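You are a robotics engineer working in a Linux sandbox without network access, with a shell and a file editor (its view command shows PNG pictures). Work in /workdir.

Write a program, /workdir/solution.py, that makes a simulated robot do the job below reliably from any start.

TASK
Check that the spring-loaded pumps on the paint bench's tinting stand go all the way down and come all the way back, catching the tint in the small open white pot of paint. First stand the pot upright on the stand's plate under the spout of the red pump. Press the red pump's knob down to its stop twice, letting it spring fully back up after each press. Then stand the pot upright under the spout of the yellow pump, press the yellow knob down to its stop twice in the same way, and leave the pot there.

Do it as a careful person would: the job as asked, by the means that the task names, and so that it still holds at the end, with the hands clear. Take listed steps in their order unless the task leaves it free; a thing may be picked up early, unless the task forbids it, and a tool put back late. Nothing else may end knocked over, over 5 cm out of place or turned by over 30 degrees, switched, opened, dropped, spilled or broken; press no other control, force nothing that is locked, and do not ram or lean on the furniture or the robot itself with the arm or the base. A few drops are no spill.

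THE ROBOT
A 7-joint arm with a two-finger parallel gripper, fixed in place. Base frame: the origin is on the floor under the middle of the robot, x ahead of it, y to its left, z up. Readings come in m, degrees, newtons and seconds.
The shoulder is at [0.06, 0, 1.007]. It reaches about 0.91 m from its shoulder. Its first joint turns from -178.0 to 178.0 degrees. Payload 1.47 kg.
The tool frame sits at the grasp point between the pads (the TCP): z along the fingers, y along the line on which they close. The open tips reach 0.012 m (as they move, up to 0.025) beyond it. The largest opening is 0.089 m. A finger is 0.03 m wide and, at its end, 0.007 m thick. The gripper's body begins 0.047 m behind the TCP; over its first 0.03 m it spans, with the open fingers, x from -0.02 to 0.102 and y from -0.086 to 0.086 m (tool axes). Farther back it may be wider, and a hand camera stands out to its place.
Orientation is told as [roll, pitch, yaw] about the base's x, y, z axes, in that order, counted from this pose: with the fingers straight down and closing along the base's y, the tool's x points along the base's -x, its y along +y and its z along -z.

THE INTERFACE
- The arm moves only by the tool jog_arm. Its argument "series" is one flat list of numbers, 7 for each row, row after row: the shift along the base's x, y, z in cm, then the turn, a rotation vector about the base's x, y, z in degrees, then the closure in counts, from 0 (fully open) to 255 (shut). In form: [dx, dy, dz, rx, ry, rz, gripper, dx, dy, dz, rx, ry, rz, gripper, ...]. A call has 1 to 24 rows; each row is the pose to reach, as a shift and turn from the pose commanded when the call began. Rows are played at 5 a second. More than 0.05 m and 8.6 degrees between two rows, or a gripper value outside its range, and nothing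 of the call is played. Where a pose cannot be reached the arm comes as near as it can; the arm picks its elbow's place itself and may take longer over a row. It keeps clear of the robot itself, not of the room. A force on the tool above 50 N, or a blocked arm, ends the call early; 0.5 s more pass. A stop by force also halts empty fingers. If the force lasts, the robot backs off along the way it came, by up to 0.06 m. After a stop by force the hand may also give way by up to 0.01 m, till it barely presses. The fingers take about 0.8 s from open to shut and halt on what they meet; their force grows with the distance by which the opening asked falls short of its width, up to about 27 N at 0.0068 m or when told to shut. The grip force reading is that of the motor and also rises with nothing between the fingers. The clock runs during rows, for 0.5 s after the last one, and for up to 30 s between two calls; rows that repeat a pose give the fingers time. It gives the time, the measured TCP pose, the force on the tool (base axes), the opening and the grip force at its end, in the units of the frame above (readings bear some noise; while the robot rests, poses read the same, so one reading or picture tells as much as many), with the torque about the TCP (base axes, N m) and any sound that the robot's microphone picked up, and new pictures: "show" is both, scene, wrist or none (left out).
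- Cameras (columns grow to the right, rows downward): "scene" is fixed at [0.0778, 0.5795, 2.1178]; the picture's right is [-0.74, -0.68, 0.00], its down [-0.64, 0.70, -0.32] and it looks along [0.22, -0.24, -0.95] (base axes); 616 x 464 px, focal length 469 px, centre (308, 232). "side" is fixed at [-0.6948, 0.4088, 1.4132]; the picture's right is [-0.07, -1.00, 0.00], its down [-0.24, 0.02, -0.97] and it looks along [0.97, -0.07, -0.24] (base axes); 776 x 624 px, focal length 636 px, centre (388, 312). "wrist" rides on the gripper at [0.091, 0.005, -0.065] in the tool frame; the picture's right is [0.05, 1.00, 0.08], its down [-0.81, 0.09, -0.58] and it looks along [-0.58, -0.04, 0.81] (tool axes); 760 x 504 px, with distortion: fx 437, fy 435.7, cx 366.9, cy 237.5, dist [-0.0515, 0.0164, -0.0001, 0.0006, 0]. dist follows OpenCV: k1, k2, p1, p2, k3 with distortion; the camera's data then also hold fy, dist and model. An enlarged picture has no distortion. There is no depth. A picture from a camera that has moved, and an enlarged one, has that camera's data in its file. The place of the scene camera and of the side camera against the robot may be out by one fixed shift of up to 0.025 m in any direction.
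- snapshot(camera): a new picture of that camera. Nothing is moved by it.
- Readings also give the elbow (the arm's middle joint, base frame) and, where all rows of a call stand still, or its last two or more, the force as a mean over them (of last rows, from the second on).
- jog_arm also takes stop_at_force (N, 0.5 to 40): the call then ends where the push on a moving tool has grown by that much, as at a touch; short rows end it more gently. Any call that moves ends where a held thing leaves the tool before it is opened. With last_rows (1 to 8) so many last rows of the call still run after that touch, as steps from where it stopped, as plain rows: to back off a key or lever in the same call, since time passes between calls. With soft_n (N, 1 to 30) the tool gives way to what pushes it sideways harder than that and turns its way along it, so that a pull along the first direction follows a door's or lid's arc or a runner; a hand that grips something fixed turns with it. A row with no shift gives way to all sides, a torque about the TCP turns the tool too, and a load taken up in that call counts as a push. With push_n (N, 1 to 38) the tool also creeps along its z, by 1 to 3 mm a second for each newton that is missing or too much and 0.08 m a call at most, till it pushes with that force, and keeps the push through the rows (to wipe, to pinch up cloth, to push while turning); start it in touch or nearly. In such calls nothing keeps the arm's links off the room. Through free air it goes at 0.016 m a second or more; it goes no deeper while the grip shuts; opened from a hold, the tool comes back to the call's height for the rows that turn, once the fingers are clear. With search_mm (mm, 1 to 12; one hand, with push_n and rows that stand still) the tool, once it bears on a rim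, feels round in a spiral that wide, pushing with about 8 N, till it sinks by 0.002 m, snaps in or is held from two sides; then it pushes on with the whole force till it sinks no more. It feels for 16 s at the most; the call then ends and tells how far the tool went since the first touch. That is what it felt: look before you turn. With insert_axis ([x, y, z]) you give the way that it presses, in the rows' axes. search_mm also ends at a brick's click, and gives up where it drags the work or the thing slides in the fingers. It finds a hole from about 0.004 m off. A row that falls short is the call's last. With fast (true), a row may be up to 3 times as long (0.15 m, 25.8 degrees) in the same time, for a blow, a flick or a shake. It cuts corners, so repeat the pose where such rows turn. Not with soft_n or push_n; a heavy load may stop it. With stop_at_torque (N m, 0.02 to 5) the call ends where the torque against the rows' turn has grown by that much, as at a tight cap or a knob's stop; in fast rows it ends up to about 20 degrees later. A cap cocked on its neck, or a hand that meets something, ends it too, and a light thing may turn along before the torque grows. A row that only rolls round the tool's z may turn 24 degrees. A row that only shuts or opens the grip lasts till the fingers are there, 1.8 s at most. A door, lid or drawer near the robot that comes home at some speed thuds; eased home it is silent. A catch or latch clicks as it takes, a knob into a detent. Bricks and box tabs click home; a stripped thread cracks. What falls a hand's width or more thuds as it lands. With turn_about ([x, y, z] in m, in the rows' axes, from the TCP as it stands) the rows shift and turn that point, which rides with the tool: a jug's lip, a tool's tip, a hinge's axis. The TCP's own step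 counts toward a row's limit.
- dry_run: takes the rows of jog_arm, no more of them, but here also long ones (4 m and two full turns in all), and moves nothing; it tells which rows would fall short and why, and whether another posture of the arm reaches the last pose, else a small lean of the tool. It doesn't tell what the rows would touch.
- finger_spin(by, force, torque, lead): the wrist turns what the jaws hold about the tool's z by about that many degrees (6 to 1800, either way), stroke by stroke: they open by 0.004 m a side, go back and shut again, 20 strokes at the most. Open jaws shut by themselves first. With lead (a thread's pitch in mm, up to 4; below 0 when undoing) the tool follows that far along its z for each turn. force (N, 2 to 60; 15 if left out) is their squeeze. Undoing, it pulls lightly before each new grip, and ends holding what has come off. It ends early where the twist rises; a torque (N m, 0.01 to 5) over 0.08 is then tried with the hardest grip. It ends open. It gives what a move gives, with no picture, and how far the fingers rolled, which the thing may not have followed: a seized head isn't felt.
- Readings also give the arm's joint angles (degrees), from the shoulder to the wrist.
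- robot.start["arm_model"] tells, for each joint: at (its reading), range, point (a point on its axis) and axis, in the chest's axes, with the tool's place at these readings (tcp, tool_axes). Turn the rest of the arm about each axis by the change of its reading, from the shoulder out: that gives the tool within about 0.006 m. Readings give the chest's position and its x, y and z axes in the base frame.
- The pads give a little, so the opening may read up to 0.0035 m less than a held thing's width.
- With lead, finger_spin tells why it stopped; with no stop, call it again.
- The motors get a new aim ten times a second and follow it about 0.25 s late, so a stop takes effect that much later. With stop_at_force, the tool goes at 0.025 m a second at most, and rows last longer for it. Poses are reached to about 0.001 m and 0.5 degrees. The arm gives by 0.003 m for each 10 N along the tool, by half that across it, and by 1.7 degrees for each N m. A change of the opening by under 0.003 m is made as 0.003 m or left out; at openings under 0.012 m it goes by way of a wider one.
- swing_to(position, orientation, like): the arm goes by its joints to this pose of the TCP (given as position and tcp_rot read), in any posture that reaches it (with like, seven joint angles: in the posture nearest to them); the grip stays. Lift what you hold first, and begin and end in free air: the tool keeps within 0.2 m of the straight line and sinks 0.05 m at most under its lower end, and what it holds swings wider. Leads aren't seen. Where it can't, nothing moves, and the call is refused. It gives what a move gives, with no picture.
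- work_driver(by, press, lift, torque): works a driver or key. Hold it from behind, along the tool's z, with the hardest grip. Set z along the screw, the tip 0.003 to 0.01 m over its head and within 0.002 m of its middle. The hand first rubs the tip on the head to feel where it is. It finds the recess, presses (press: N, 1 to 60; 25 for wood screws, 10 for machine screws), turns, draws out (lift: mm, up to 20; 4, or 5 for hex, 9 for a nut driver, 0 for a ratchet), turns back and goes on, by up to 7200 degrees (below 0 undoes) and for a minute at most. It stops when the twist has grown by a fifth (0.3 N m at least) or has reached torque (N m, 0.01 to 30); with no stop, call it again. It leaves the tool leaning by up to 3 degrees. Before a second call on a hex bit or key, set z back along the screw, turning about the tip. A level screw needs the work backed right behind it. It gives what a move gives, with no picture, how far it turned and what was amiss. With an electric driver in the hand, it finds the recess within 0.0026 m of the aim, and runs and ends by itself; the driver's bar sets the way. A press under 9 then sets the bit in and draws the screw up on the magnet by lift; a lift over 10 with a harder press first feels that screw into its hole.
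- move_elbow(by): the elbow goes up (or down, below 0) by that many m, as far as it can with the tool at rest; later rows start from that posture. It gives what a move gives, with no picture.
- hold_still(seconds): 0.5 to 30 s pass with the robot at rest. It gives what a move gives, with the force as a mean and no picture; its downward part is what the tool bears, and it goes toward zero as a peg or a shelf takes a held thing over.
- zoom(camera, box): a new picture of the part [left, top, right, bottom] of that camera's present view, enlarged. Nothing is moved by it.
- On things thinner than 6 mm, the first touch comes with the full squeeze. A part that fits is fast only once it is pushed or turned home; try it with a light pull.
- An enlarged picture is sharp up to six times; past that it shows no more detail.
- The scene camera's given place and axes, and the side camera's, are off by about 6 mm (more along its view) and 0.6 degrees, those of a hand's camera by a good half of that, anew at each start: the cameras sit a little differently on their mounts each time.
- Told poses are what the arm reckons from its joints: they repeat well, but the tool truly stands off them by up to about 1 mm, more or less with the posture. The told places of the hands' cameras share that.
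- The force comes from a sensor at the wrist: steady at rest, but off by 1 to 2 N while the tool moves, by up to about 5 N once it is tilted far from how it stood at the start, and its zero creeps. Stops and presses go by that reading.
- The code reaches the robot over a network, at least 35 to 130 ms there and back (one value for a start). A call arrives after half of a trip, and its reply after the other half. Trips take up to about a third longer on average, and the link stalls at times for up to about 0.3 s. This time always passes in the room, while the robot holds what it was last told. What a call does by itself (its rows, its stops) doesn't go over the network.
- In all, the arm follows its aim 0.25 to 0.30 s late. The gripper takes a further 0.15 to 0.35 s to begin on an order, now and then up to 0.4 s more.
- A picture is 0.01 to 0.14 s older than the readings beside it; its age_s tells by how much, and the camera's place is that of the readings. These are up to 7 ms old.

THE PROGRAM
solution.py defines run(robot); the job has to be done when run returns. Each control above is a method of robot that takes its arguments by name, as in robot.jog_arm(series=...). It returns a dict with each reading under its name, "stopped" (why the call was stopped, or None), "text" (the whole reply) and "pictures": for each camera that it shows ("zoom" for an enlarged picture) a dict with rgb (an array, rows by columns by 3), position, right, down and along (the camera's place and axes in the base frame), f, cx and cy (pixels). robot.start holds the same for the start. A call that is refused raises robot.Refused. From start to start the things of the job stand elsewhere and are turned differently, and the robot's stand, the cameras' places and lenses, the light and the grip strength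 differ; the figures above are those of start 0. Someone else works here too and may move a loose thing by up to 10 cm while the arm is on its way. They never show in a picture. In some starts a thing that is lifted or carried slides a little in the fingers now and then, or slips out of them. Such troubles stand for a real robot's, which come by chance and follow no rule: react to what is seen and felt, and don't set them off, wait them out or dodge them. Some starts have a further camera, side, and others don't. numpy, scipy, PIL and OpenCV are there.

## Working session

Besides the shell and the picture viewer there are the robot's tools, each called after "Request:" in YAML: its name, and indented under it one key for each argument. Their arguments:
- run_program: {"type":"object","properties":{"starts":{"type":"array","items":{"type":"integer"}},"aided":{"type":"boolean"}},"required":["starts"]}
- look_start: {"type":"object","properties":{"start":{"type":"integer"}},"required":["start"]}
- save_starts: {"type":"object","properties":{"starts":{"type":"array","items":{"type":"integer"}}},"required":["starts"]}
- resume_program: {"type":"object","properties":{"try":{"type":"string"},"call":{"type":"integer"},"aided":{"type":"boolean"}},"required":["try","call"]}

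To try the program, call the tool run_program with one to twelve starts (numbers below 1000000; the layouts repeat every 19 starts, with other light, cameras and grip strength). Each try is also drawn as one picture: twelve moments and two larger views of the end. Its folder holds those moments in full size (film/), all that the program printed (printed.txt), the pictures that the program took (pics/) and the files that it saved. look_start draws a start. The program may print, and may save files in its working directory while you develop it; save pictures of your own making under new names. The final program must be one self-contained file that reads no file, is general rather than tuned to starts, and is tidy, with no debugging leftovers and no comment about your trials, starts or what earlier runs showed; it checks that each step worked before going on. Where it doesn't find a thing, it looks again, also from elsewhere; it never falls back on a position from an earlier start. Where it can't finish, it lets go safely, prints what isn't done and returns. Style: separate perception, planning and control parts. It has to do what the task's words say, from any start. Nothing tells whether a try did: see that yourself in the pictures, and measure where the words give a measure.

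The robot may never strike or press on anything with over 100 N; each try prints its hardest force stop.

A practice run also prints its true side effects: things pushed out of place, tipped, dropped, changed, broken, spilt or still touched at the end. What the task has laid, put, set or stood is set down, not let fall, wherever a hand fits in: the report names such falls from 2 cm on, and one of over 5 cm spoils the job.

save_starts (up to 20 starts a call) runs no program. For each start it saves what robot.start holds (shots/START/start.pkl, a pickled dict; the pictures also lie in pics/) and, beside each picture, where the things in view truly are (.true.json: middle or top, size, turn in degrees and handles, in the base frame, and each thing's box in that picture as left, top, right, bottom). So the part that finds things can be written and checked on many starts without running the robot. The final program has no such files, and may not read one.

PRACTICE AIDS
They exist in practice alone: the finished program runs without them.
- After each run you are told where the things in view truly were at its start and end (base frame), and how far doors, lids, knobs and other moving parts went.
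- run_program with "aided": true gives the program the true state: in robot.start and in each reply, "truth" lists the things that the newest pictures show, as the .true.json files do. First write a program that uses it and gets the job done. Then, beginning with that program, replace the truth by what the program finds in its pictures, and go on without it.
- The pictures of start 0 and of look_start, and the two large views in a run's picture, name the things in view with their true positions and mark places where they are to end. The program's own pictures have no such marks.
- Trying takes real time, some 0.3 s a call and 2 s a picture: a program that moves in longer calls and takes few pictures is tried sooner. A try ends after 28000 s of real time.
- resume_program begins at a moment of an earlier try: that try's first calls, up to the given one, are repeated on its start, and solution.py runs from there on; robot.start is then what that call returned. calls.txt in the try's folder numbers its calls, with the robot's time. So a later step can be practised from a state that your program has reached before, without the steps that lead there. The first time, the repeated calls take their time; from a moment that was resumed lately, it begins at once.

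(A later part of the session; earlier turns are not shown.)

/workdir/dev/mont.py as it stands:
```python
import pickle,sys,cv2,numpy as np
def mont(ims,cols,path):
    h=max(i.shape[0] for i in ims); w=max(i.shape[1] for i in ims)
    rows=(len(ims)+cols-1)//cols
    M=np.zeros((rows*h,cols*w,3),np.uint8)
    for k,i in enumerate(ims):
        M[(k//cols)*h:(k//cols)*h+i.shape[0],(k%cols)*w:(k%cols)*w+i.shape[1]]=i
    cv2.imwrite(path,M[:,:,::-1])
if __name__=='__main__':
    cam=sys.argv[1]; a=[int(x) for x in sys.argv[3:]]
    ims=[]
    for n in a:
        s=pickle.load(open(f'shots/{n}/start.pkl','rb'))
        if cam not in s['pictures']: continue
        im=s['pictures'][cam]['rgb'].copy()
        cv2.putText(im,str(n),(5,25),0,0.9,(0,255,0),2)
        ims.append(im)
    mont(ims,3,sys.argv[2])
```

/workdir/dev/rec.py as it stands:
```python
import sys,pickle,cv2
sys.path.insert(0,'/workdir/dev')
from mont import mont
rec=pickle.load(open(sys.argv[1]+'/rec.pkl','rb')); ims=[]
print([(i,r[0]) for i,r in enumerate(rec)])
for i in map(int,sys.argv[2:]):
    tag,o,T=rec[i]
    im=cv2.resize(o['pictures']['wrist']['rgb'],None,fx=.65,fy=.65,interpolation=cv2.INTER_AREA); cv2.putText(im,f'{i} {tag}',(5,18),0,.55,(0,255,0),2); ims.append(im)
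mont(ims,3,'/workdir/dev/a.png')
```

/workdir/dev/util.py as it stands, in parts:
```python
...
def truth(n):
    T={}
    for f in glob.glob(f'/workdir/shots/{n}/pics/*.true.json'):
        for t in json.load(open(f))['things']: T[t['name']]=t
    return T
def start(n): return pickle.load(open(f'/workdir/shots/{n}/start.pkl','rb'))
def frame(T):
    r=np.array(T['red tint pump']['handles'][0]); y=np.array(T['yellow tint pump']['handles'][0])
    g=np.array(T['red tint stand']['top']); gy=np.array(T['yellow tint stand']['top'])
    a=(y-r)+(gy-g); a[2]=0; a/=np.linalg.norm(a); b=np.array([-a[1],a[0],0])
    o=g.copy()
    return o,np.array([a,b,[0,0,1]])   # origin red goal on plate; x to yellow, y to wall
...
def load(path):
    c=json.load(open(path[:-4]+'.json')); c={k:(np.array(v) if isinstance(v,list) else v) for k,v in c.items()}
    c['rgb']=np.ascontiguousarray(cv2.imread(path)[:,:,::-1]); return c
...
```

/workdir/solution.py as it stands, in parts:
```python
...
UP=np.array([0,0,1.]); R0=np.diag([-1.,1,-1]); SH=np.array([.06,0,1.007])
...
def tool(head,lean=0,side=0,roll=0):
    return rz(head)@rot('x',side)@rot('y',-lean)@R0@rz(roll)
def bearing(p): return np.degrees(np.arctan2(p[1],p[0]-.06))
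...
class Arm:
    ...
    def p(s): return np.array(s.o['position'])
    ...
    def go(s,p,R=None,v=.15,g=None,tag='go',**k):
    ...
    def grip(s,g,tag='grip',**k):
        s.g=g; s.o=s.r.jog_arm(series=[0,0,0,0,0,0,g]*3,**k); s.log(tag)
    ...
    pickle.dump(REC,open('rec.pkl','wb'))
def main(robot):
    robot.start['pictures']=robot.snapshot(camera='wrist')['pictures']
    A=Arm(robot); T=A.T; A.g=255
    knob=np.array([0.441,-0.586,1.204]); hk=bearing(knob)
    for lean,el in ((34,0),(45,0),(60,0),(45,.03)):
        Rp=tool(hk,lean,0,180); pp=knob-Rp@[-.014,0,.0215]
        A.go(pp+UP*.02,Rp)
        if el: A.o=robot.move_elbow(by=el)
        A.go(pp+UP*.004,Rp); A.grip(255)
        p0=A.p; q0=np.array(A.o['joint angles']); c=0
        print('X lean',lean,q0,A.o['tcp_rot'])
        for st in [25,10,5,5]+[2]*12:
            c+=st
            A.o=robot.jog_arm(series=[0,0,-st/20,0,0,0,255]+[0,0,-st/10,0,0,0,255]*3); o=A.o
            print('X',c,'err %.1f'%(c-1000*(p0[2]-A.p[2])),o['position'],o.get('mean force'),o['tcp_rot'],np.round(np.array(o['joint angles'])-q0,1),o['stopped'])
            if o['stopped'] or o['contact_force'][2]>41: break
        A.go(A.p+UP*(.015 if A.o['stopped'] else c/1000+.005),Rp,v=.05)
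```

```bash
cd /workdir && python - <<'E'
s=open('solution.py').read()
i=s.index('def main(robot):')
s=s[:i]+'''def main(robot):
    robot.start['pictures']=robot.snapshot(camera='wrist')['pictures']
    A=Arm(robot); T=A.T; A.g=255
    knob=np.array([0.441,-0.586,1.204]); hk=bearing(knob)
    for lean in (36,):
        Rp=tool(hk,lean,0,180); pp=knob-Rp@[-.014,0,.0215]
        A.go(pp+UP*.025,Rp)
        for el in (-.005,-.01,-.01,-.01,-.01,-.01,-.01,-.02,-.02):
            A.o=robot.move_elbow(by=el); print('X el',el,A.o['elbow'],A.o['joint angles'],A.o['position'],A.o['stopped'],A.o['t'])
            if 70<abs(A.o['joint angles'][2])<110: break
        print(A.o['text'])
        A.go(pp+UP*.004,Rp); A.grip(255,show='both')
        p0=A.p; q0=np.array(A.o['joint angles']); c=0
        print('X lean',lean,q0,A.o['tcp_rot'])
        for st in [25,10,5,5]+[2]*12:
            c+=st
            A.o=robot.jog_arm(series=[0,0,-st/20,0,0,0,255]+[0,0,-st/10,0,0,0,255]*3); o=A.o
            print('X',c,'err %.1f'%(c-1000*(p0[2]-A.p[2])),o['position'],o.get('mean force'),o['tcp_rot'],np.round(np.array(o['joint angles'])-q0,1),o['stopped'])
            if o['stopped'] or o['contact_force'][2]>41: break
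        A.go(A.p+UP*(.015 if A.o['stopped'] else c/1000+.005),Rp,v=.05)
'''
open('solution.py','w').write(s)
E
tail -30 runs/008_start13/printed.txt | cut -c1-250
```

```text
X 53 err 45.7 [0.4372, -0.5809, 1.226] [3.73, -2.27, 32.03] [-0.5, 49.5, 122.8] [  1.3  -3.6   0.    8.8  -0.5 -10.   -0.4] stopped in row 4: the arm was blocked (hand on something outside); the commanded pose is now the measured one
go 202.4 None [0.4379, -0.5811, 1.2318] F [0.8, 0.3, -0.1] T [-0.06, -0.01, -0.05] w 0.0 22.5 q [-39, 15, -22, 75, 9, 46, -5] pot [0.325, -0.474, 0.939] 0 [-0.0, -0.0, -0.0] []
   off by [ 0.0007 -0.0002 -0.0092]
go 203.6 None [0.4353, -0.5762, 1.2472] F [0.8, -0.1, -1.1] T [-0.11, -0.02, -0.09] w 0.0 22.6 q [-35, 6, -22, 94, 6, 19, -4] pot [0.325, -0.474, 0.939] 0 [-0.0, -0.0, -0.0] []
go 204.6 None [0.4344, -0.5766, 1.2311] F [1.1, -0.2, -0.8] T [-0.07, 0.02, -0.11] w 0.0 22.5 q [-35, 6, -22, 96, 7, 16, -4] pot [0.325, -0.474, 0.939] 0 [-0.0, -0.0, -0.0] []
grip 205.8 None [0.4344, -0.5768, 1.2312] F [0.81, -0.05, -0.74] T [-0.06, 0.03, -0.1] w 0.0 23.0 q [-35, 6, -22, 96, 7, 16, -4] pot [0.325, -0.474, 0.939] 0 [-0.0, -0.0, -0.0] []
X lean 60 [-35.9   6.9 -22.1  96.9   7.   16.9  -4.8] [-0.2, 59.9, 122.8]
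X 25 err 14.2 [0.4335, -0.5759, 1.2204] [3.04, -2.14, 11.93] [-0.6, 61.7, 122.5] [-0.1 -0.4  0.4  3.4  1.3 -4.9 -1.2] None
X 35 err 20.9 [0.4335, -0.5758, 1.2171] [3.35, -0.8, 16.93] [-0.8, 62.3, 122.4] [-0.3 -0.4  0.8  4.4  2.  -6.4 -1.9] None
X 40 err 23.8 [0.4334, -0.5757, 1.215] [2.47, -0.11, 19.99] [-0.9, 62.6, 122.3] [-0.3 -0.4  0.9  4.9  2.4 -7.2 -2.2] None
X 45 err 28.4 [0.4333, -0.5755, 1.2146] [2.93, -0.36, 23.55] [-1.0, 63.1, 122.2] [-0.4 -0.5  1.   5.4  2.7 -8.2 -2.5] None
X 47 err 30.3 [0.4332, -0.5754, 1.2145] [3.27, -0.77, 25.23] [-1.0, 63.4, 122.2] [-0.4 -0.5  1.1  5.6  2.9 -8.6 -2.6] None
X 49 err 32.6 [0.4331, -0.5754, 1.2148] [3.47, -1.08, 26.95] [-1.0, 63.6, 122.1] [-0.4 -0.5  1.2  5.8  3.  -9.  -2.8] None
X 51 err 34.6 [0.433, -0.5753, 1.2148] [3.66, -1.17, 28.5] [-1.0, 63.8, 122.1] [-0.5 -0.5  1.3  6.   3.2 -9.4 -3. ] None
X 53 err 45.4 [0.4328, -0.5748, 1.2236] [3.79, -1.33, 30.02] [-1.4, 65.1, 121.9] [ -0.6  -1.    1.5   5.9   3.7 -10.2  -3.5] stopped in row 4: the arm was blocked (hand on something outside); the commanded pose is now the measured one
go 218.6 None [0.4333, -0.576, 1.2289] F [1.2, -0.1, 0.4] T [-0.15, -0.03, -0.11] w 0.0 21.9 q [-35, 6, -22, 96, 6, 18, -5] pot [0.325, -0.474, 0.939] 0 [-0.0, 0.0003, -0.0] []
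   off by [ 0.0005 -0.0012 -0.0097]
go 219.8 None [0.4386, -0.5815, 1.2488] F [0.7, 0.0, -1.1] T [-0.09, 0.01, -0.07] w 0.0 22.9 q [-39, 16, -22, 71, 9, 48, -4] pot [0.325, -0.474, 0.939] 0 [-0.0, -0.0, -0.0] []
go 221.7 None [0.4384, -0.5814, 1.2331] F [1.2, 0.1, -0.7] T [-0.07, 0.08, -0.11] w 0.0 22.2 q [-38, 15, -22, 75, 9, 45, -5] pot [0.325, -0.474, 0.939] 0 [-0.0, -0.0, -0.0] []
grip 222.9 None [0.4384, -0.5815, 1.233] F [0.62, -0.03, -0.76] T [-0.09, 0.0, -0.06] w 0.0 22.7 q [-38, 15, -22, 75, 9, 45, -5] pot [0.325, -0.474, 0.939] 0 [-0.0, -0.0, -0.0] []
X lean 45 [-38.8  15.3 -22.5  75.5   9.3  45.7  -5.2] [0.2, 44.7, 123.3]
X 25 err 15.0 [0.4376, -0.5808, 1.223] [2.98, -2.49, 12.5] [0.1, 46.3, 123.3] [ 0.8 -1.7  0.   5.  -0.4 -5.  -0.1] None
X 35 err 21.0 [0.4374, -0.581, 1.219] [3.28, -1.67, 18.13] [0.0, 46.9, 123.3] [ 0.9 -2.2  0.1  6.8 -0.3 -6.8 -0.2] None
X 40 err 24.7 [0.4375, -0.5804, 1.2177] [3.59, -2.03, 20.99] [0.0, 47.2, 123.3] [ 1.  -2.5  0.1  7.5 -0.4 -7.7 -0.3] None
X 45 err 29.6 [0.4373, -0.5802, 1.2176] [4.24, -2.7, 25.63] [-0.1, 47.8, 123.3] [ 1.2 -2.8  0.1  8.3 -0.4 -8.7 -0.3] None
X 47 err 31.5 [0.4373, -0.5802, 1.2175] [3.06, -1.83, 27.35] [-0.1, 47.9, 123.3] [ 1.2 -2.9  0.1  8.5 -0.4 -8.9 -0.3] None
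X 49 err 33.5 [0.4372, -0.5801, 1.2175] [3.22, -2.0, 28.99] [-0.1, 48.1, 123.2] [ 1.2 -3.   0.1  8.8 -0.4 -9.3 -0.3] None
X 51 err 45.2 [0.437, -0.5802, 1.2272] [3.29, -1.93, 30.31] [-0.2, 49.2, 123.2] [ 1.4 -3.5  0.   8.6 -0.6 -9.7 -0.2] stopped in row 4: the arm was blocked (hand on something outside); the commanded pose is now the measured one
go 234.3 None [0.4374, -0.5807, 1.2317] F [0.8, -0.1, -0.8] T [-0.05, 0.04, -0.08] w 0.0 22.8 q [-38, 15, -22, 75, 9, 46, -4] pot [0.325, -0.474, 0.939] 0 [-0.0, -0.0, -0.0] []
   off by [ 0.0004 -0.0005 -0.0105]
```

Request:
resume_program:
  try: "007_start13"
  call: 103
  aided: true

```text
start 13: the program ran to its end; ended at 198 s after 24 calls; force stops 0; side effects: tinter red was pressed out of turn; tinter yellow was pressed out of turn; the hand isn't clear of tinter yellow; picture: runs/009_start13/film.png
truly, at the start (base frame, m): tinting pot middle [0.655, -0.099, 0.924], turned 17.0 degrees; red tint stand top [0.444, -0.352, 0.894], turned -134.0 degrees; red tint pump middle [0.525, -0.43, 1.184], slid to -0.0 (shut 0.0, open 0.013); yellow tint stand top [0.326, -0.474, 0.894], turned -134.0 degrees; yellow tint pump middle [0.407, -0.553, 1.184], slid to -0.0 (shut 0.0, open 0.013)
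truly, at the end (base frame, m): tinting pot middle [0.325, -0.474, 0.939], turned -31.0 degrees; red tint stand top [0.444, -0.352, 0.894], turned -134.0 degrees; red tint pump middle [0.525, -0.43, 1.184], slid to -0.0 (shut 0.0, open 0.013); yellow tint pump middle [0.407, -0.553, 1.184], slid to -0.0 (shut 0.0, open 0.013); black tint pump middle [0.289, -0.675, 1.184], slid to -0.0 (shut 0.0, open 0.013)
truly, parts that move: red tint pump slides from 0 (shut) to 13 (open) mm: -0 at the start, -0 to -0 on the way, -0 at the end; yellow tint pump slides from 0 (shut) to 13 (open) mm: -0 at the start, -0 to 13 on the way, -0 at the end; black tint pump slides from 0 (shut) to 13 (open) mm: -0 at the start, -0 to -0 on the way, -0 at the end
7.0
X el -0.01 [0.2111, -0.1369, 1.2239] [-28.7, 38.1, -65.3, 44.5, 46.4, 77.4, -14.2] [0.441, -0.584, 1.2551] None 178.0
X el -0.01 [0.2111, -0.1369, 1.2239] [-28.7, 38.1, -65.2, 44.4, 46.3, 77.3, -14.2] [0.4409, -0.5841, 1.255] None 179.3
X el -0.02 [0.2111, -0.1369, 1.2239] [-28.7, 38.1, -65.2, 44.4, 46.3, 77.3, -14.2] [0.4409, -0.5841, 1.255] None 180.7
X el -0.02 [0.2111, -0.1369, 1.2239] [-28.7, 38.1, -65.2, 44.4, 46.3, 77.3, -14.2] [0.4409, -0.5841, 1.255] None 182.1
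t: 182.1
position: [0.4409, -0.5841, 1.255]
tcp_rot: [0.0, 36.1, 122.9]
contact_force: [0.6, -0.4, -0.5]
wrist_torque: [0.01, 0.03, -0.03]
width: 0.0
grasp_force: 22.8
joint angles: [-28.7, 38.1, -65.2, 44.4, 46.3, 77.3, -14.2]
elbow: [0.2111, -0.1369, 1.2239]
chest position: [-0.0, 0.0001, 1.0071]
chest axes: [[1.0, 0.0, 0.0], [0.0, 1.0, 0.0], [0.0, 0.0, 1.0]]
stops so far: 2
go 183.3 None [0.4404, -0.5853, 1.2328] F [0.8, 0.0, -0.5] T [-0.04, 0.05, -0.06] w 0.0 22.8 q [-22, 36, -66, 54, 44, 71, -17] pot [0.325, -0.474, 0.939] 0 [-0.0, -0.0, -0.0] []
grip 184.5 None [0.4404, -0.5853, 1.2326] F [0.67, -0.12, -0.58] T [-0.02, 0.06, -0.05] w 0.0 22.6 q [-22, 36, -66, 54, 44, 71, -17] pot [0.325, -0.474, 0.939] 0 [-0.0, -0.0, -0.0] []
X lean 36 [-22.6  36.2 -66.7  54.2  44.8  71.8 -17. ] [0.0, 36.1, 123.3]
X 25 err 14.7 [0.44, -0.5847, 1.2223] [2.73, -2.86, 14.59] [0.1, 37.4, 123.5] [ 4.9 -1.8 -1.4  7.  -1.  -5.3 -1.6] None
X 35 err 21.1 [0.4399, -0.5844, 1.2187] [3.61, -3.7, 21.76] [0.1, 38.1, 123.5] [ 6.6 -2.5 -1.8  9.5 -1.3 -7.3 -2.2] None
X 40 err 26.0 [0.4397, -0.5842, 1.2186] [5.09, -4.69, 27.73] [0.0, 38.7, 123.4] [ 7.6 -3.  -2.1 10.9 -1.4 -8.6 -2.5] None
X 45 err 30.9 [0.4396, -0.584, 1.2185] [5.74, -5.3, 32.49] [0.0, 39.1, 123.5] [ 8.3 -3.3 -2.3 11.7 -1.5 -9.4 -2.7] None
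X 47 err 32.9 [0.4396, -0.5839, 1.2185] [6.29, -5.83, 34.83] [0.1, 39.3, 123.5] [ 8.6 -3.4 -2.5 12.2 -1.5 -9.9 -2.8] None
X 49 err 34.8 [0.4395, -0.5839, 1.2184] [5.98, -3.83, 36.99] [0.0, 39.3, 123.5] [  8.6  -3.5  -2.4  12.2  -1.4 -10.   -2.9] None
X 51 err 37.0 [0.4396, -0.5838, 1.2186] [6.19, -3.57, 38.95] [0.0, 39.5, 123.5] [  8.9  -3.6  -2.5  12.6  -1.5 -10.3  -3. ] None
X 53 err 39.0 [0.4395, -0.5838, 1.2186] [6.51, -3.28, 41.05] [0.0, 39.7, 123.6] [  9.2  -3.8  -2.6  13.   -1.5 -10.7  -3.1] None
go 198.1 None [0.4404, -0.585, 1.2379] F [0.8, -0.1, -0.9] T [-0.04, 0.06, -0.05] w 0.0 22.9 q [-33, 40, -61, 39, 45, 81, -12] pot [0.325, -0.474, 0.939] 0 [-0.0, -0.0, -0.0] []
   off by [ 0.0009 -0.0012 -0.0387]
```

```bash
cd /workdir && head -16 runs/009_start13/printed.txt | cut -c1-250; python -c "
import pickle;s=pickle.load(open('shots/13/start.pkl','rb'));print(s['arm_model']); print(s.keys())"
```

```text
start 169.9 None [0.439, -0.5858, 1.2546] F [0.6, -0.1, -0.7] T [-0.04, 0.04, -0.05] w 0.0 22.9 q [-45, 28, -20, 47, 13, 69, -5] pot [0.325, -0.474, 0.939] 0 [-0.0, -0.0, -0.0] []
go 171.0 None [0.4402, -0.5847, 1.2549] F [0.6, 0.1, -0.8] T [-0.06, 0.02, -0.05] w 0.0 23.0 q [-45, 28, -20, 47, 13, 69, -4] pot [0.325, -0.474, 0.939] 0 [-0.0, -0.0, -0.0] []
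X el -0.005 [0.1729, -0.1431, 1.2421] [-45.7, 28.1, -20.9, 47.4, 13.1, 69.7, -4.9] [0.4402, -0.5847, 1.2549] None 171.9
X el -0.01 [0.1729, -0.1431, 1.2421] [-45.7, 28.1, -20.9, 47.4, 13.1, 69.7, -4.9] [0.4402, -0.5847, 1.2549] None 173.3
X el -0.01 [0.1729, -0.1431, 1.2421] [-45.7, 28.1, -20.9, 47.4, 13.1, 69.7, -4.9] [0.4402, -0.5847, 1.2549] None 174.7
X el -0.01 [0.1931, -0.1381, 1.2348] [-34.7, 32.4, -45.1, 45.6, 29.8, 72.8, -9.9] [0.4411, -0.5837, 1.2577] None 175.9
X el -0.01 [0.2031, -0.1359, 1.23] [-30.8, 35.1, -56.0, 45.5, 38.2, 74.8, -12.3] [0.4412, -0.5838, 1.2552] None 177.0
X el -0.01 [0.2111, -0.1369, 1.2239] [-28.7, 38.1, -65.3, 44.5, 46.4, 77.4, -14.2] [0.441, -0.584, 1.2551] None 178.0
X el -0.01 [0.2111, -0.1369, 1.2239] [-28.7, 38.1, -65.2, 44.4, 46.3, 77.3, -14.2] [0.4409, -0.5841, 1.255] None 179.3
X el -0.02 [0.2111, -0.1369, 1.2239] [-28.7, 38.1, -65.2, 44.4, 46.3, 77.3, -14.2] [0.4409, -0.5841, 1.255] None 180.7
X el -0.02 [0.2111, -0.1369, 1.2239] [-28.7, 38.1, -65.2, 44.4, 46.3, 77.3, -14.2] [0.4409, -0.5841, 1.255] None 182.1
t: 182.1
position: [0.4409, -0.5841, 1.255]
tcp_rot: [0.0, 36.1, 122.9]
contact_force: [0.6, -0.4, -0.5]
wrist_torque: [0.01, 0.03, -0.03]
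{'at': [-95.87, -49.36, 32.56, 97.39, 29.24, 123.41, 123.96], 'range': [[-175.0, 175.0], [-116.0, 118.0], [-175.0, 175.0], [-3.0, 181.0], [-175.0, 175.0], [-95.0, 178.0], [-175.0, 175.0]], 'point': [[0.06, 0.0, 0.0], [0.06, 0.0, 0.0], [0.0828, 0.2212, 0.1908], [0.1079, 0.1896, 0.2244], [0.278, 0.0043, 0.4694], [0.278, 0.0043, 0.4694], [0.3203, -0.0589, 0.3724]], 'axis': [[0.0, 0.0, 1.0], [0.9947, -0.1024, 0.0], [0.0777, 0.7549, 0.6512], [0.8743, 0.2624, -0.4084], [0.4652, -0.6931, 0.5506], [0.8306, 0.5569, -0.0007], [-0.0006, -0.0004, -1.0]], 'slides': [False, False, False, False, False, False, False], 'tcp': [0.3202, -0.059, 0.2226], 'tool_axes': [[-1.0, 0.002, 0.0006], [0.002, 1.0, -0.0004], [-0.0006, -0.0004, -1.0]]}
dict_keys(['stopped', 'text', 't', 'position', 'tcp_rot', 'contact_force', 'wrist_torque', 'width', 'grasp_force', 'joint angles', 'elbow', 'chest position', 'chest axes', 'pictures', 'arm_model'])
```

```bash
cd /workdir && python dev/mont.py scene dev/b.png 1 4 7 12 16 500045 && python dev/rec.py runs/007_start12 1 2 3 4 5 6 8 10 11; python - <<'E'
import sys; sys.path.insert(0,'dev')
from util import *
np.set_printoptions(precision=2,suppress=True,linewidth=200)
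for n in range(19):
    T=truth(n); T.update(truth(n+19)) if 0 else None
    o,R=frame(T)
    print(n,[(k[:12],*map(float,np.round((R@(np.array(t.get('centre',t.get('top')))-o))[:2],2))) for k,t in T.items() if 'tint ' not in k])
E
```

```text
[(0, 'start'), (1, 'survey1'), (2, 'survey2'), (3, 'pot1'), (4, 'pot2'), (5, 'pot3'), (6, 'gripped'), (7, 'carry'), (8, 'over'), (9, 'released'), (10, 'placed'), (11, 'check'), (12, 'hover'), (13, 'check'), (14, 'drip'), (15, 'drip'), (16, 'drip'), (17, 'drip'), (18, 'pot1'), (19, 'pot2'), (20, 'pot3'), (21, 'gripped'), (22, 'carry'), (23, 'over'), (24, 'released'), (25, 'placed'), (26, 'check'), (27, 'hover'), (28, 'check')]
0 [('tinting pot', -0.33, -0.07)]
1 [('tinting pot', -0.26, -0.19)]
2 [('tinting pot', -0.19, -0.05)]
3 [('tinting pot', -0.22, 0.1)]
4 [('tinting pot', -0.12, -0.11)]
5 [('tinting pot', -0.36, -0.1)]
6 [('tinting pot', -0.33, -0.15)]
7 [('tinting pot', -0.42, -0.17)]
8 [('tinting pot', -0.24, -0.02)]
9 [('tinting pot', -0.13, -0.17)]
10 [('tinting pot', -0.05, -0.14)]
11 [('tinting pot', -0.2, -0.02)]
12 [('tinting pot', -0.07, -0.15)]
13 [('tinting pot', -0.33, -0.02)]
14 [('tinting pot', -0.03, -0.14)]
15 [('tinting pot', -0.32, -0.14)]
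16 [('tinting pot', -0.28, -0.09)]
17 [('tinting pot', -0.24, -0.12)]
18 [('tinting pot', -0.25, -0.08)]
```

View /workdir/dev/b.png

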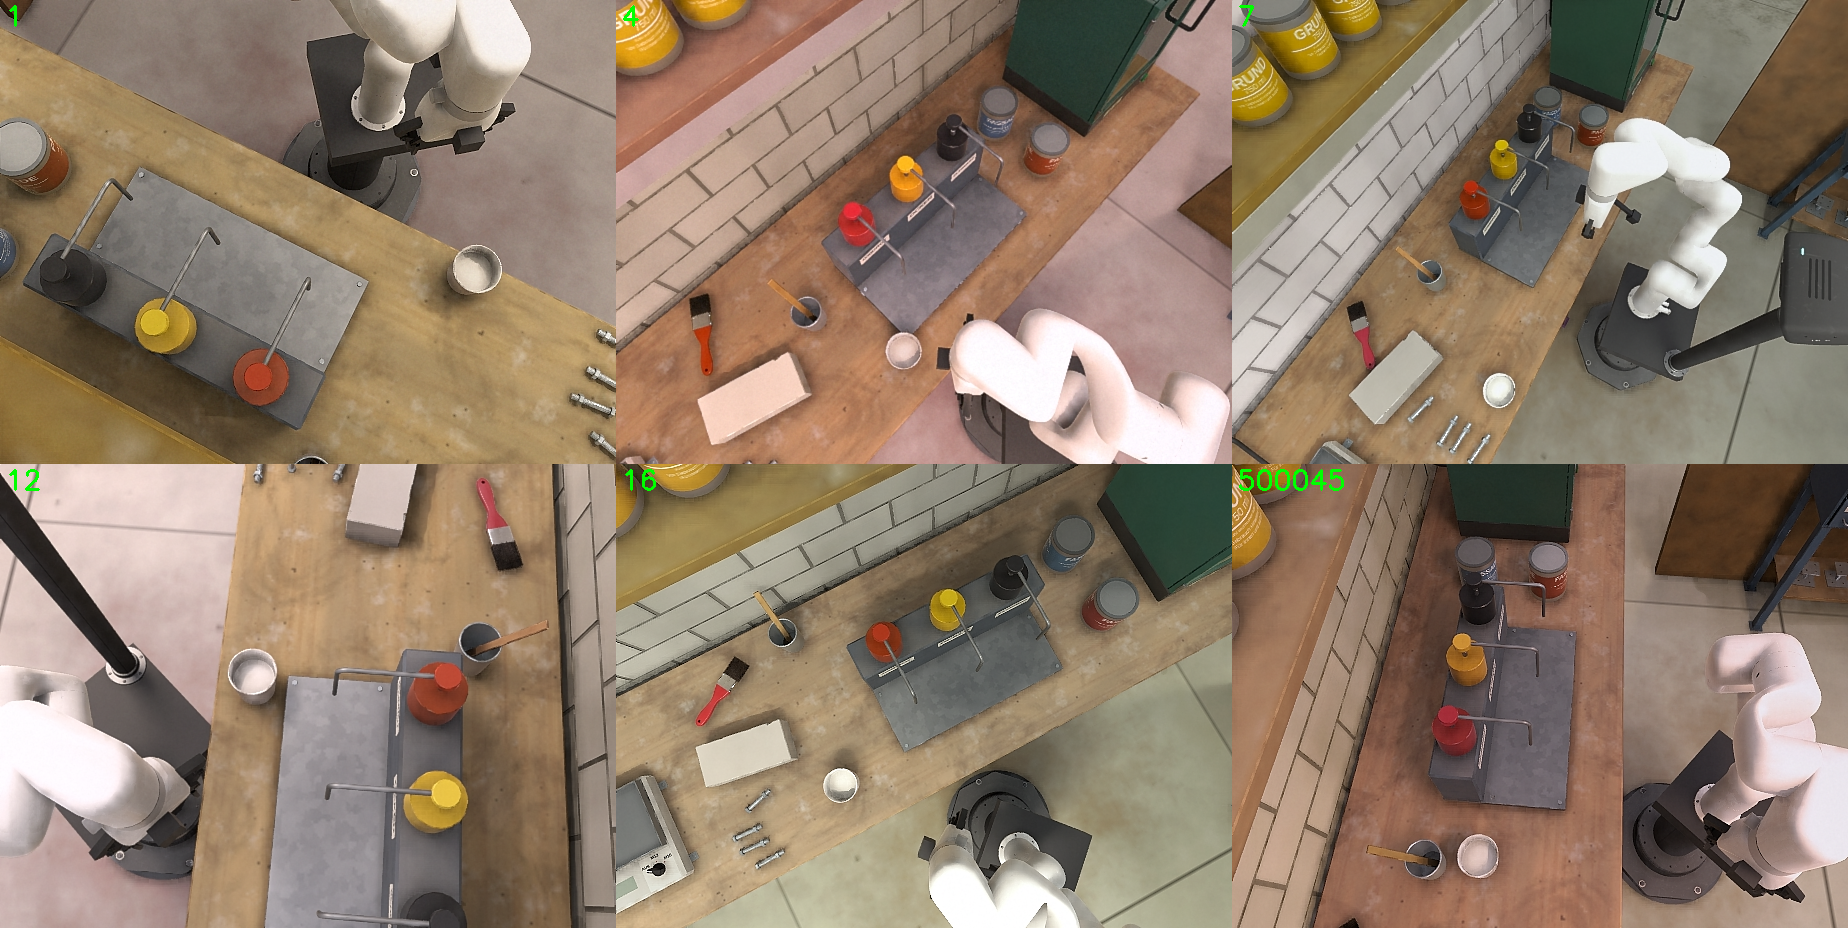

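View /workdir/dev/a.png

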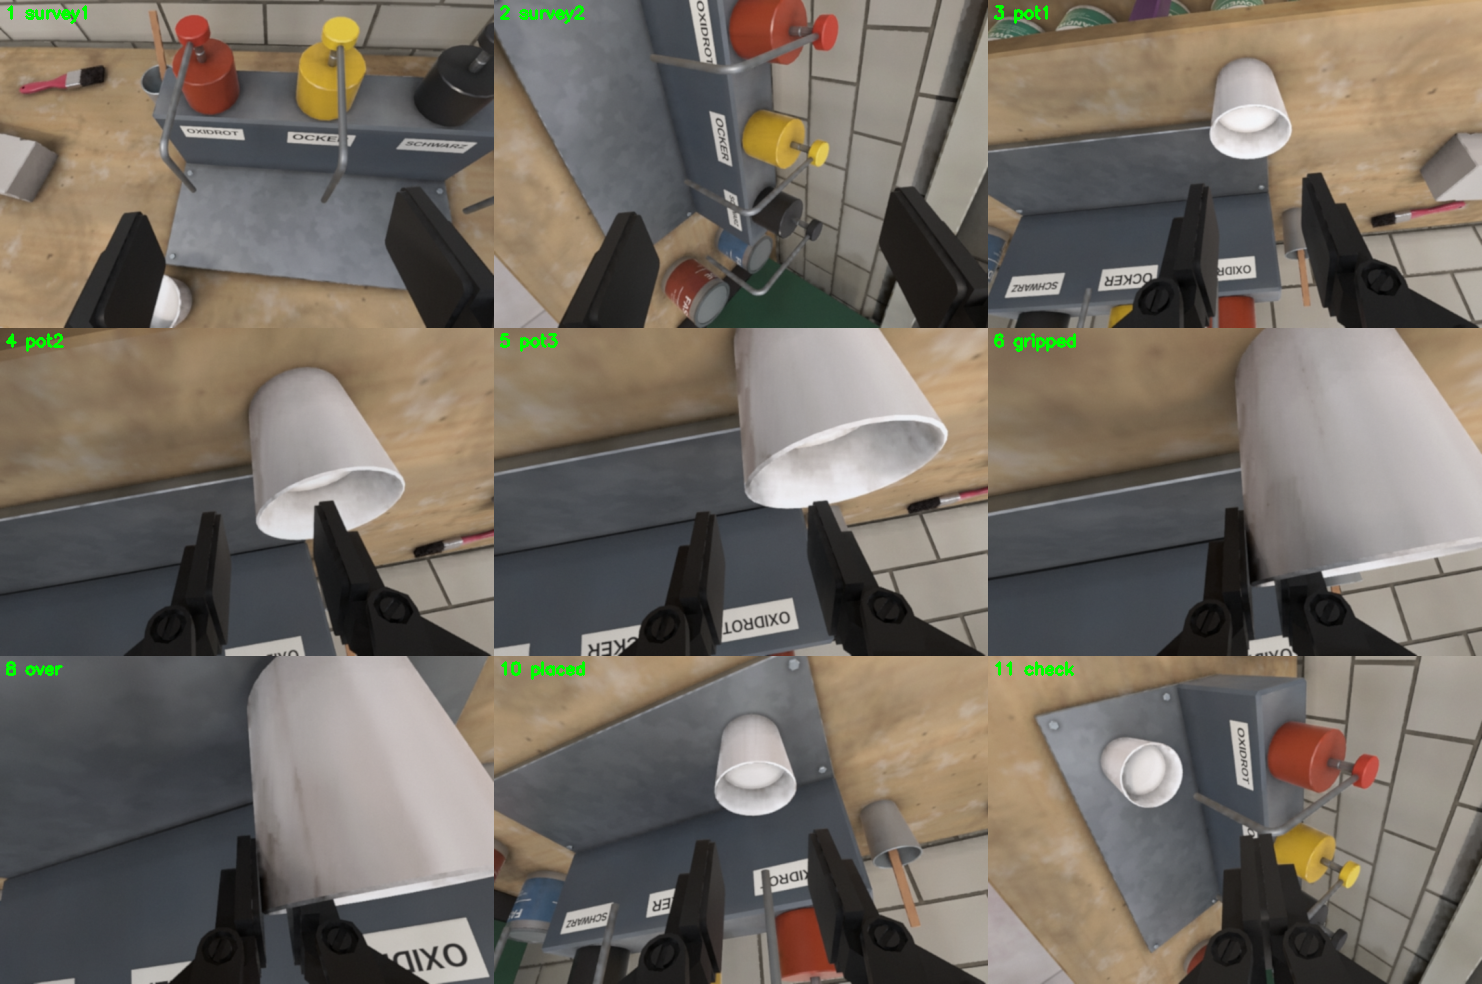

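```bash
mkdir -p /workdir/dev/src && cd /workdir/dev/src && cat > a_head.py <<'E'
"""Work the red and the yellow tint pump twice each, catching the tint in the white pot.

The parts are: the shapes of the things, perception (outlines of those shapes fitted to
pictures), planning (poses and routes), control (moving, holding, pressing) and the job.
Lengths are in metres, angles in degrees, forces in newtons.
"""
from collections import namedtuple
from itertools import product

import cv2
import numpy as np
from scipy.ndimage import map_coordinates
from scipy.optimize import least_squares
from scipy.spatial.transform import Rotation

UP = np.array([0.0, 0.0, 1.0])
SHOULDER = np.array([0.06, 0.0, 1.007])
FINGERS_DOWN = np.diag([-1.0, 1.0, -1.0])

Pose = namedtuple("Pose", "position axes")


class Unfinished(Exception):
    """A step of the job cannot be done."""


def turn(axis, angle):
    return Rotation.from_euler(axis, angle, degrees=True).as_matrix()


def heading(vector):
    return np.degrees(np.arctan2(vector[1], vector[0]))


def bearing(point):
    return heading(point - SHOULDER)


def length(vectors):
    return np.linalg.norm(vectors, axis=-1)


def unit(vectors):
    return vectors / np.maximum(length(vectors), 1e-9)[..., None]


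def grid(centre, radius, step):
    """Points of a level disc."""
    ticks = np.arange(-radius, radius + step / 2, step)
    offsets = np.stack(np.meshgrid(ticks, ticks, [0.0]), -1).reshape(-1, 3)
    return centre + offsets[length(offsets) <= radius]


# ------------------------------------------------------------------ shapes

BENCH_HEIGHT = 0.88  # roughly; only where the search for the stand begins
POT_HEIGHT, POT_FOOT_RADIUS, POT_RIM_RADIUS, POT_FLARE = 0.09, 0.037, 0.0445, 5.0

# The stand's frame lies on its plate under the red spout: x along the pumps, y to the wall.
PUMPS = ("red", "yellow", "black")
PUMP_PITCH, SPOUT_REACH = 0.17, 0.16
PLATE = np.array([[-0.09, -0.10, -0.015], [0.43, 0.21, 0.0]])
BLOCK = np.array([[-0.09, 0.11, 0.0], [0.43, 0.21, 0.185]])
CAN_HEIGHT, CAN_RADIUS = 0.07, 0.04
KNOB_TOP, KNOB_HEIGHT, KNOB_RADIUS = 0.31, 0.015, 0.019
SPOUT_TIP, SPOUT_BEND, SPOUT_RADIUS = 0.185, 0.302, 0.004

Solid = namedtuple("Solid", "colour foot axis height foot_radius top_radius")


class Pot(namedtuple("Pot", "rim axis scale")):
    """The pot, by the middle of its rim."""

    @property
    def foot(self):
        return self.rim - self.axis * POT_HEIGHT * self.scale

    @property
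    def tilt(self):
        return np.degrees(np.arccos(min(self.axis[2], 1.0)))

    def solid(self):
        sizes = np.array([POT_HEIGHT, POT_FOOT_RADIUS, POT_RIM_RADIUS]) * self.scale
        return Solid("white", self.foot, self.axis, *sizes)


class Stand(namedtuple("Stand", "origin yaw scale")):
    """The tinting stand, by its frame."""

    @property
    def facing(self):
        """The heading from the robot's side towards the wall."""
        return self.yaw + 90

    def at(self, x, y, z):
        return self.origin + turn("z", self.yaw) @ [x, y, z] * self.scale

    def local(self, points):
        return (points - self.origin) @ turn("z", self.yaw) / self.scale

    def by_pump(self, pump, x=0.0, y=0.0, z=0.0):
        """A point counted from the plate under that pump's spout."""
        return self.at(PUMPS.index(pump) * PUMP_PITCH + x, y, z)

    def can(self, pump):
        sizes = np.array([CAN_HEIGHT, CAN_RADIUS, CAN_RADIUS]) * self.scale
        return Solid(pump, self.by_pump(pump, 0, SPOUT_REACH, BLOCK[1, 2]), UP, *sizes)

    def knob(self, pump, sunk=0.0):
        sizes = np.array([KNOB_HEIGHT, KNOB_RADIUS, KNOB_RADIUS]) * self.scale
        foot = self.by_pump(pump, 0, SPOUT_REACH, KNOB_TOP - KNOB_HEIGHT - sunk)
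        return Solid(pump, foot, UP, *sizes)

    def ground(self, points):
        """The points of the plate or of the bench that lie under these."""
        flat = self.local(points)[..., :2]
        on_plate = ((flat > PLATE[0, :2]) & (flat < PLATE[1, :2])).all(-1)
        level = self.origin[2] + np.where(on_plate, 0.0, PLATE[0, 2])
        return points + (level - points[..., 2])[..., None] * UP


E
cat > b_perception.py <<'E'
# -------------------------------------------------------------- perception

Outline = namedtuple("Outline", "pixels normals shares")


class View:
    """A picture without distortion, as maps of how red, yellow and white each pixel is."""

    def __init__(self, picture, blinds=()):
        """The blinds are sets of points whose hulls hide the view."""
        self.eye = np.array(picture["position"], float)
        self.axes = np.array([picture[key] for key in ("right", "down", "along")], float)
        self.focal = picture["f"]
        self.lens = np.array([[self.focal, 0, picture["cx"]],
                              [0, picture.get("fy", self.focal), picture["cy"]], [0, 0, 1]], float)
        rgb = np.asarray(picture["rgb"], np.float32)
        layers = np.dstack([rgb, np.ones_like(rgb[..., 0])])
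        layers = cv2.undistort(layers, self.lens, np.array(picture.get("dist", [0] * 5), float))
        self.open = (layers[..., 3] > 0.99).astype(np.uint8)
        for points in blinds:
            cv2.fillConvexPoly(self.open, cv2.convexHull(self.project(points).astype(np.int32)), 0)
        red, green, blue, _ = cv2.split(cv2.GaussianBlur(layers, (0, 0), 0.8))
        brightest = np.maximum.reduce([red, green, blue]) + 20
        self.maps = {"red": (red - np.maximum(green, blue)) / brightest,
                     "yellow": (np.minimum(red, green) - blue) / brightest,
                     "white": np.minimum.reduce([red, green, blue]) / (2 * np.median(brightest))}

    def project(self, points):
        rays = (points - self.eye) @ (self.lens @ self.axes).T
        return rays[..., :2] / np.maximum(rays[..., 2:], 1e-3)

    def pixels_per_metre(self, points):
        return self.focal / length(points - self.eye)

    def shows(self, pixels):
        return map_coordinates(self.open, [pixels[..., 1], pixels[..., 0]], order=0) > 0

    def read(self, colour, pixels):
        return map_coordinates(self.maps[colour], [pixels[..., 1], pixels[..., 0]],
                               order=1, mode="nearest")

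    def outline(self, solid, count=12):
        """The silhouette of a solid seen from above; the solid may have many feet at once."""
        to_eye = self.eye - solid.foot
        rise = to_eye @ solid.axis
        across = to_eye - rise[..., None] * solid.axis
        flare = solid.top_radius - solid.foot_radius
        cosine = (solid.foot_radius + flare * rise / solid.height) / (length(across) + 1e-9)
        side = np.arccos(np.clip(cosine, -1, 1))[..., None]
        line, arc = [(np.arange(n) + 0.5) / n for n in (count, 2 * count)]
        angles = np.concatenate([side * (2 * arc - 1), side + 0 * line,
                                 side + 2 * (np.pi - side) * arc, -side + 0 * line], -1)[..., None]
        levels = np.concatenate([0 * arc, line, 1 + 0 * arc, 1 - line])[:, None]
        front = unit(across)[..., None, :]
        spokes = np.cos(angles) * front + np.sin(angles) * np.cross(solid.axis, front)
        points = (solid.foot[..., None, :] + levels * solid.height * solid.axis
                  + (solid.foot_radius + flare * levels) * spokes)
        pixels = self.project(points)
        along = np.roll(pixels, -1, -2) - np.roll(pixels, 1, -2)
        shares = length(along) * ((side > 0) | (levels[:, 0] == 1)) + 1e-9
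        return Outline(pixels, unit(along[..., ::-1] * [-1, 1]),
                       shares / shares.sum(-1, keepdims=True))


def stands_out(view, solid, slack):
    """From 0 to 1, how well a patch of the solid's colour fills its outline and ends there."""
    pixels, normals, shares = view.outline(solid, 5)
    step = normals * (slack * view.pixels_per_metre(solid.foot))[..., None, None]
    middle = (pixels * shares[..., None]).sum(-2, keepdims=True)
    inner, outer, core = pixels - step, pixels + step, (pixels + 2 * middle) / 3
    within = np.minimum(view.read(solid.colour, inner), view.read(solid.colour, core))
    contrast = np.tanh((within - view.read(solid.colour, outer)) / 0.2)
    return (contrast * shares * (view.shows(inner) & view.shows(outer))).sum(-1)


def best_places(view, solid, feet, slack, count):
    """The few distinct feet at which the solid stands out most, each with its score."""
    feet = feet[view.shows(view.project(feet + solid.axis * solid.height))]
    if not len(feet):
        return []
    scores = stands_out(view, solid._replace(foot=feet), slack)
    places = []
    while len(places) < count and scores.max() > 0.15:
        foot = feet[scores.argmax()]
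        places.append((foot, scores.max()))
        scores[length(feet - foot) < solid.top_radius] = 0
    return places


def find_edges(view, solid, reach):
    """The outline moved onto the nearby edges of its colour; shares are zero where none is."""
    pixels, normals, shares = view.outline(solid)
    span = max(3, int(reach * view.pixels_per_metre(solid.foot)))
    offsets = np.arange(-span, span + 0.1, 0.25)
    probes = pixels[:, None] + offsets[:, None] * normals[:, None]
    inner, outer = probes - normals[:, None], probes + normals[:, None]
    drops = view.read(solid.colour, inner) - view.read(solid.colour, outer)
    drops *= view.shows(inner) & view.shows(outer)
    best = (drops * (1 - 0.5 * (offsets / span) ** 2)).argmax(1)
    each = np.arange(len(best))
    clear = np.clip(drops[each, best] / 0.015 - 0.5, 0, 1) * view.shows(pixels)
    return Outline(probes[each, best], normals, shares * clear)


def fit(views, model, guess, spread):
    """Adjust the numbers of a model (numbers -> solids) till its outlines lie on edges.

    Returns them, and the share of the outlines that the pictures bear out.
    """
    guess, spread = np.array(guess, float), np.array(spread, float)

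    def misses(change, edges):
        pairs = product(views, model(guess + change * spread))
        return np.concatenate([((view.outline(solid).pixels - edge.pixels) * edge.normals).sum(1)
                               / view.pixels_per_metre(solid.foot) / 0.001
                               for (view, solid), edge in zip(pairs, edges)])

    def costs(change, edges, weights):
        return np.concatenate([misses(change, edges) * weights, change])

    change = np.zeros(len(guess))
    for reach in (0.012, 0.008, 0.005, 0.003, 0.002):
        edges = [find_edges(view, solid, reach)
                 for view, solid in product(views, model(guess + change * spread))]
        shares = np.concatenate([edge.shares for edge in edges])
        for tolerance in (reach * 1000, reach * 400, reach * 200):
            weights = np.sqrt(60 * shares / (1 + (misses(change, edges) / tolerance) ** 2))
            change = least_squares(costs, change, args=(edges, weights), max_nfev=3).x
    support = shares[np.abs(misses(change, edges)) < 1.2].sum() / len(edges)
    return guess + change * spread, support


def spot_stand(view):
    """A rough stand from a red and a yellow can that stand side by side, or None."""
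    feet = grid(np.array([*SHOULDER[:2], BENCH_HEIGHT - PLATE[0, 2] + BLOCK[1, 2]]), 0.9, 0.008)
    any_stand = Stand(np.zeros(3), 0.0, 1.0)
    reds, yellows = [best_places(view, any_stand.can(pump), feet, 0.01, 4) for pump in PUMPS[:2]]
    best, best_score = None, 0.0
    for (red, red_score), (yellow, yellow_score) in product(reds, yellows):
        stand = Stand((red + yellow) / 2, heading(yellow - red), 1.0)
        stand = stand._replace(origin=stand.at(-PUMP_PITCH / 2, -SPOUT_REACH, -BLOCK[1, 2]))
        side_by_side = abs(length(yellow - red) - PUMP_PITCH) < 0.035
        faces_robot = unit(stand.local(SHOULDER))[1] < -0.6
        if side_by_side and faces_robot and red_score * yellow_score > best_score:
            best, best_score = stand, red_score * yellow_score
    return best


def measure_stand(views, rough):
    """The stand whose red and yellow cans and knobs fit the views, or None."""
    def model(numbers):
        stand = Stand(numbers[:3], *numbers[3:])
        return [part(pump) for pump in PUMPS[:2] for part in (stand.can, stand.knob)]

    numbers, support = fit(views, model, [*rough.origin, rough.yaw, 1], [0.02] * 3 + [5, 0.01])
    DBG('stand', numbers, support)
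    return Stand(numbers[:3], *numbers[3:]) if support > 0.45 else None


def locate_spout(views, stand, pump):
    """The point of the plate under a spout, from the two edges of its tube in the views."""
    feet = grid(stand.by_pump(pump), 0.02, 0.001)
    levels = np.linspace(SPOUT_TIP + 0.005, SPOUT_BEND - 0.02, 20) * stand.scale
    tubes = feet[:, None] + levels[:, None] * UP
    scores = np.zeros(len(feet))
    for view, side in product(views, (-1, 1)):
        outwards = side * unit(np.cross(UP, view.eye - tubes))
        inner, outer = [view.project(tubes + outwards * (SPOUT_RADIUS + step))
                        for step in (-0.001, 0.001)]
        edge = np.abs(view.read("white", inner) - view.read("white", outer))
        scores += (np.tanh(edge / 0.05) * view.shows(inner) * view.shows(outer)).mean(1)
    DBG('spout', feet[scores.argmax()], scores.max() / 2 / len(views))
    return feet[scores.argmax()]


def measure_pot(view, foot):
    """The pot fitted near that foot, and how well the view bears it out."""
    def pot(numbers):
        return Pot(numbers[:3], unit(np.array([*numbers[3:5], 1])), numbers[5])

    numbers, support = fit([view], lambda numbers: [pot(numbers).solid()],
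                           [*(foot + POT_HEIGHT * UP), 0, 0, 1], [0.02, 0.02, 0.005, 0.05, 0.05, 0.02])
    return pot(numbers), support


def find_pot(view, stand, near, radius):
    """The pot that stands on the bench or the plate around a point, or None."""
    feet = stand.ground(grid(near, radius, 0.006))
    for foot, score in best_places(view, Pot(near, UP, 1.0).solid(), feet, 0.007, 3):
        pot, support = measure_pot(view, foot)
        DBG('pot', pot, score, support)
        if support > 0.5:
            return pot
    return None


def knob_depth(view, stand, pump):
    """How far the view shows a knob to be sunk into its can."""
    def model(numbers):
        moved = stand._replace(origin=numbers[:3])
        return [moved.can(pump), moved.knob(pump, numbers[3])]

    numbers, support = fit([view], model, [*stand.origin, 0], [0.005] * 3 + [0.01])
    DBG('knob', numbers, support)
    return numbers[3]


E
cd /workdir && cat > dev/P.py <<'E'
import sys,glob; sys.path.insert(0,'/workdir/dev')
LOG=[]
def DBG(*a): LOG.append(a)
for f in sorted(glob.glob('/workdir/dev/src/[a-e]_*.py')): exec(compile(open(f).read(),f,'exec'))
np.set_printoptions(precision=3,suppress=True,linewidth=200)
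def true_stand(T):
    r=np.array(T['red tint pump']['handles'][0]); y=np.array(T['yellow tint pump']['handles'][0])
    g=np.array(T['red tint stand']['top']); gy=np.array(T['yellow tint stand']['top'])
    return Stand(g,heading((y-r)+(gy-g)),1.0)
def draw(im,view,solid,col=(0,255,0)):
    for p in view.outline(solid).pixels:
        if abs(p).max()<5000: cv2.circle(im,(int(round(p[0]*16)),int(round(p[1]*16))),16,col,-1,cv2.LINE_AA,4)
def und(pic):
    v=View(pic); return cv2.undistort(np.ascontiguousarray(pic['rgb']),v.lens,np.array(pic.get('dist',[0]*5),float))
E
cat > dev/t_scene.py <<'E'
from P import *
import util,os,time
for n in sorted(map(int,os.listdir('/workdir/shots'))):
    s=util.start(n); ts=true_stand(util.truth(n)); t=time.time()
    st=spot_stand(View(s['pictures']['scene']))
    mid=lambda s:s.at(.085,.16,0)
    print(n,None if st is None else (np.round((mid(st)-mid(ts))*1000),round(st.yaw-ts.yaw)),'%.1f'%(time.time()-t),end=' | ')
E
cd dev && python t_scene.py
```

```text
0 (array([-5., -8., -2.]), 1) 0.5 | 1 (array([-14.,   0.,   6.]), 3) 0.3 | 2 (array([-3., -0.,  8.]), 1) 0.3 | 3 (array([-14., -15.,   2.]), 1) 0.3 | 4 (array([ -5., -12.,   5.]), 2) 0.4 | 5 (array([ -4., -22.,   3.]), 1) 0.4 | 6 (array([ 17., -12.,  -1.]), 2) 0.4 | 7 (array([ 32., -19., -10.]), -2) 0.6 | 8 (array([-4.,  0.,  5.]), 2) 0.4 | 9 (array([-14.,  -8.,  -5.]), 2) 0.2 | 10 (array([ 5., 11.,  5.]), -2) 0.3 | 11 (array([-15.,   4.,   8.]), 0) 0.3 | 12 (array([0., 7., 7.]), 1) 0.2 | 13 (array([-8., -8.,  1.]), 1) 0.3 | 14 (array([-25.,   3.,  -6.]), 1) 0.3 | 15 (array([20., 17., -4.]), -2) 0.2 | 16 (array([-26.,  -8.,   5.]), 0) 0.4 | 17 (array([ -9., -15.,   7.]), 0) 0.3 | 18 (array([  1., -15.,   5.]), -3) 0.4 | 19 (array([11., 12., -2.]), 3) 0.4 | 20 (array([14., -4.,  6.]),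 3) 0.5 | 21 (array([ 5., -4.,  8.]), -1) 0.3 | 22 (array([-6.,  9.,  2.]), 1) 0.3 | 23 (array([-1.,  8.,  5.]), -2) 0.3 | 24 (array([-28.,   6.,   3.]), -1) 0.4 | 25 (array([ -7., -12.,  -1.]), -3) 0.6 | 26 (array([-12., -15., -10.]), 1) 0.6 | 27 (array([-12.,   4.,   5.]), 0) 0.2 | 28 (array([-10., -24.,  -5.]), 0) 0.3 | 29 (array([33.,  3.,  5.]), 0) 0.3 | 30 (array([  1., -16.,   8.]), 2) 0.4 | 31 (array([12., -5.,  7.]), 1) 0.3 | 32 (array([-12.,   8.,   1.]), -1) 0.3 | 33 (array([ 3., -5., -6.]), -1) 0.4 | 34 (array([ 20., -15.,  -4.]), 3) 0.5 | 35 (array([ 6., -0.,  5.]), 0) 0.3 | 36 (array([ -5., -11.,   7.]), 1) 0.2 | 37 (array([ 13., -19.,   5.]), 1) 0.4 | 38 (array([-1.,  0., -2.]), -1) 0.2 | 39 (array([-22.,   0.,   6.]), 3) 0.4 | 500040 (array([ 7., -7.,  7.]), 0) 0.3 | 500041 (array([ 1., 17.,  5.]), 0) 0.2 | 500042 (array([ 3.,  8., -2.]), -3) 0.4 | 500043 (array([ 2., 16.,  6.]), -1) 0.3 | 500044 (array([ 9., 28.,  8.]), 0) 0.3 | 500045 (array([  6., -31.,   2.]), 0) 0.4 | 500046 (array([-21., -16.,   5.]), 0) 0.2 | 500047 (array([-20.,   6.,   3.]), -1) 0.4 | 500048 (array([13.,  4., -1.]), 0) 0.6 | 500049 (array([ -8., -11., -10.]), 3) 0.5 | 500050 (array([ 4., 16.,  5.]), 2) 0.3 | 500051 (array([14., -4., -5.]), -2) 0.3 | 500052 (array([ 9., -9.,  5.]), 2) 0.4 | 500053 (array([9., 8., 8.]), 2) 0.4 | 500054 (array([12., -5.,  7.]), -3) 0.2 | 500055 (array([-12., -16.,   1.]), 3) 0.4 | 500056 (array([  3., -17.,  -6.]), 1) 0.3 | 500057 (array([  8., -15.,  -4.]), 1) 0.3 | 500058 (array([-22.,  -8.,   5.]), -2) 0.3 | 500059 (array([15.,  9.,  7.]), 0) 0.3 | 
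```

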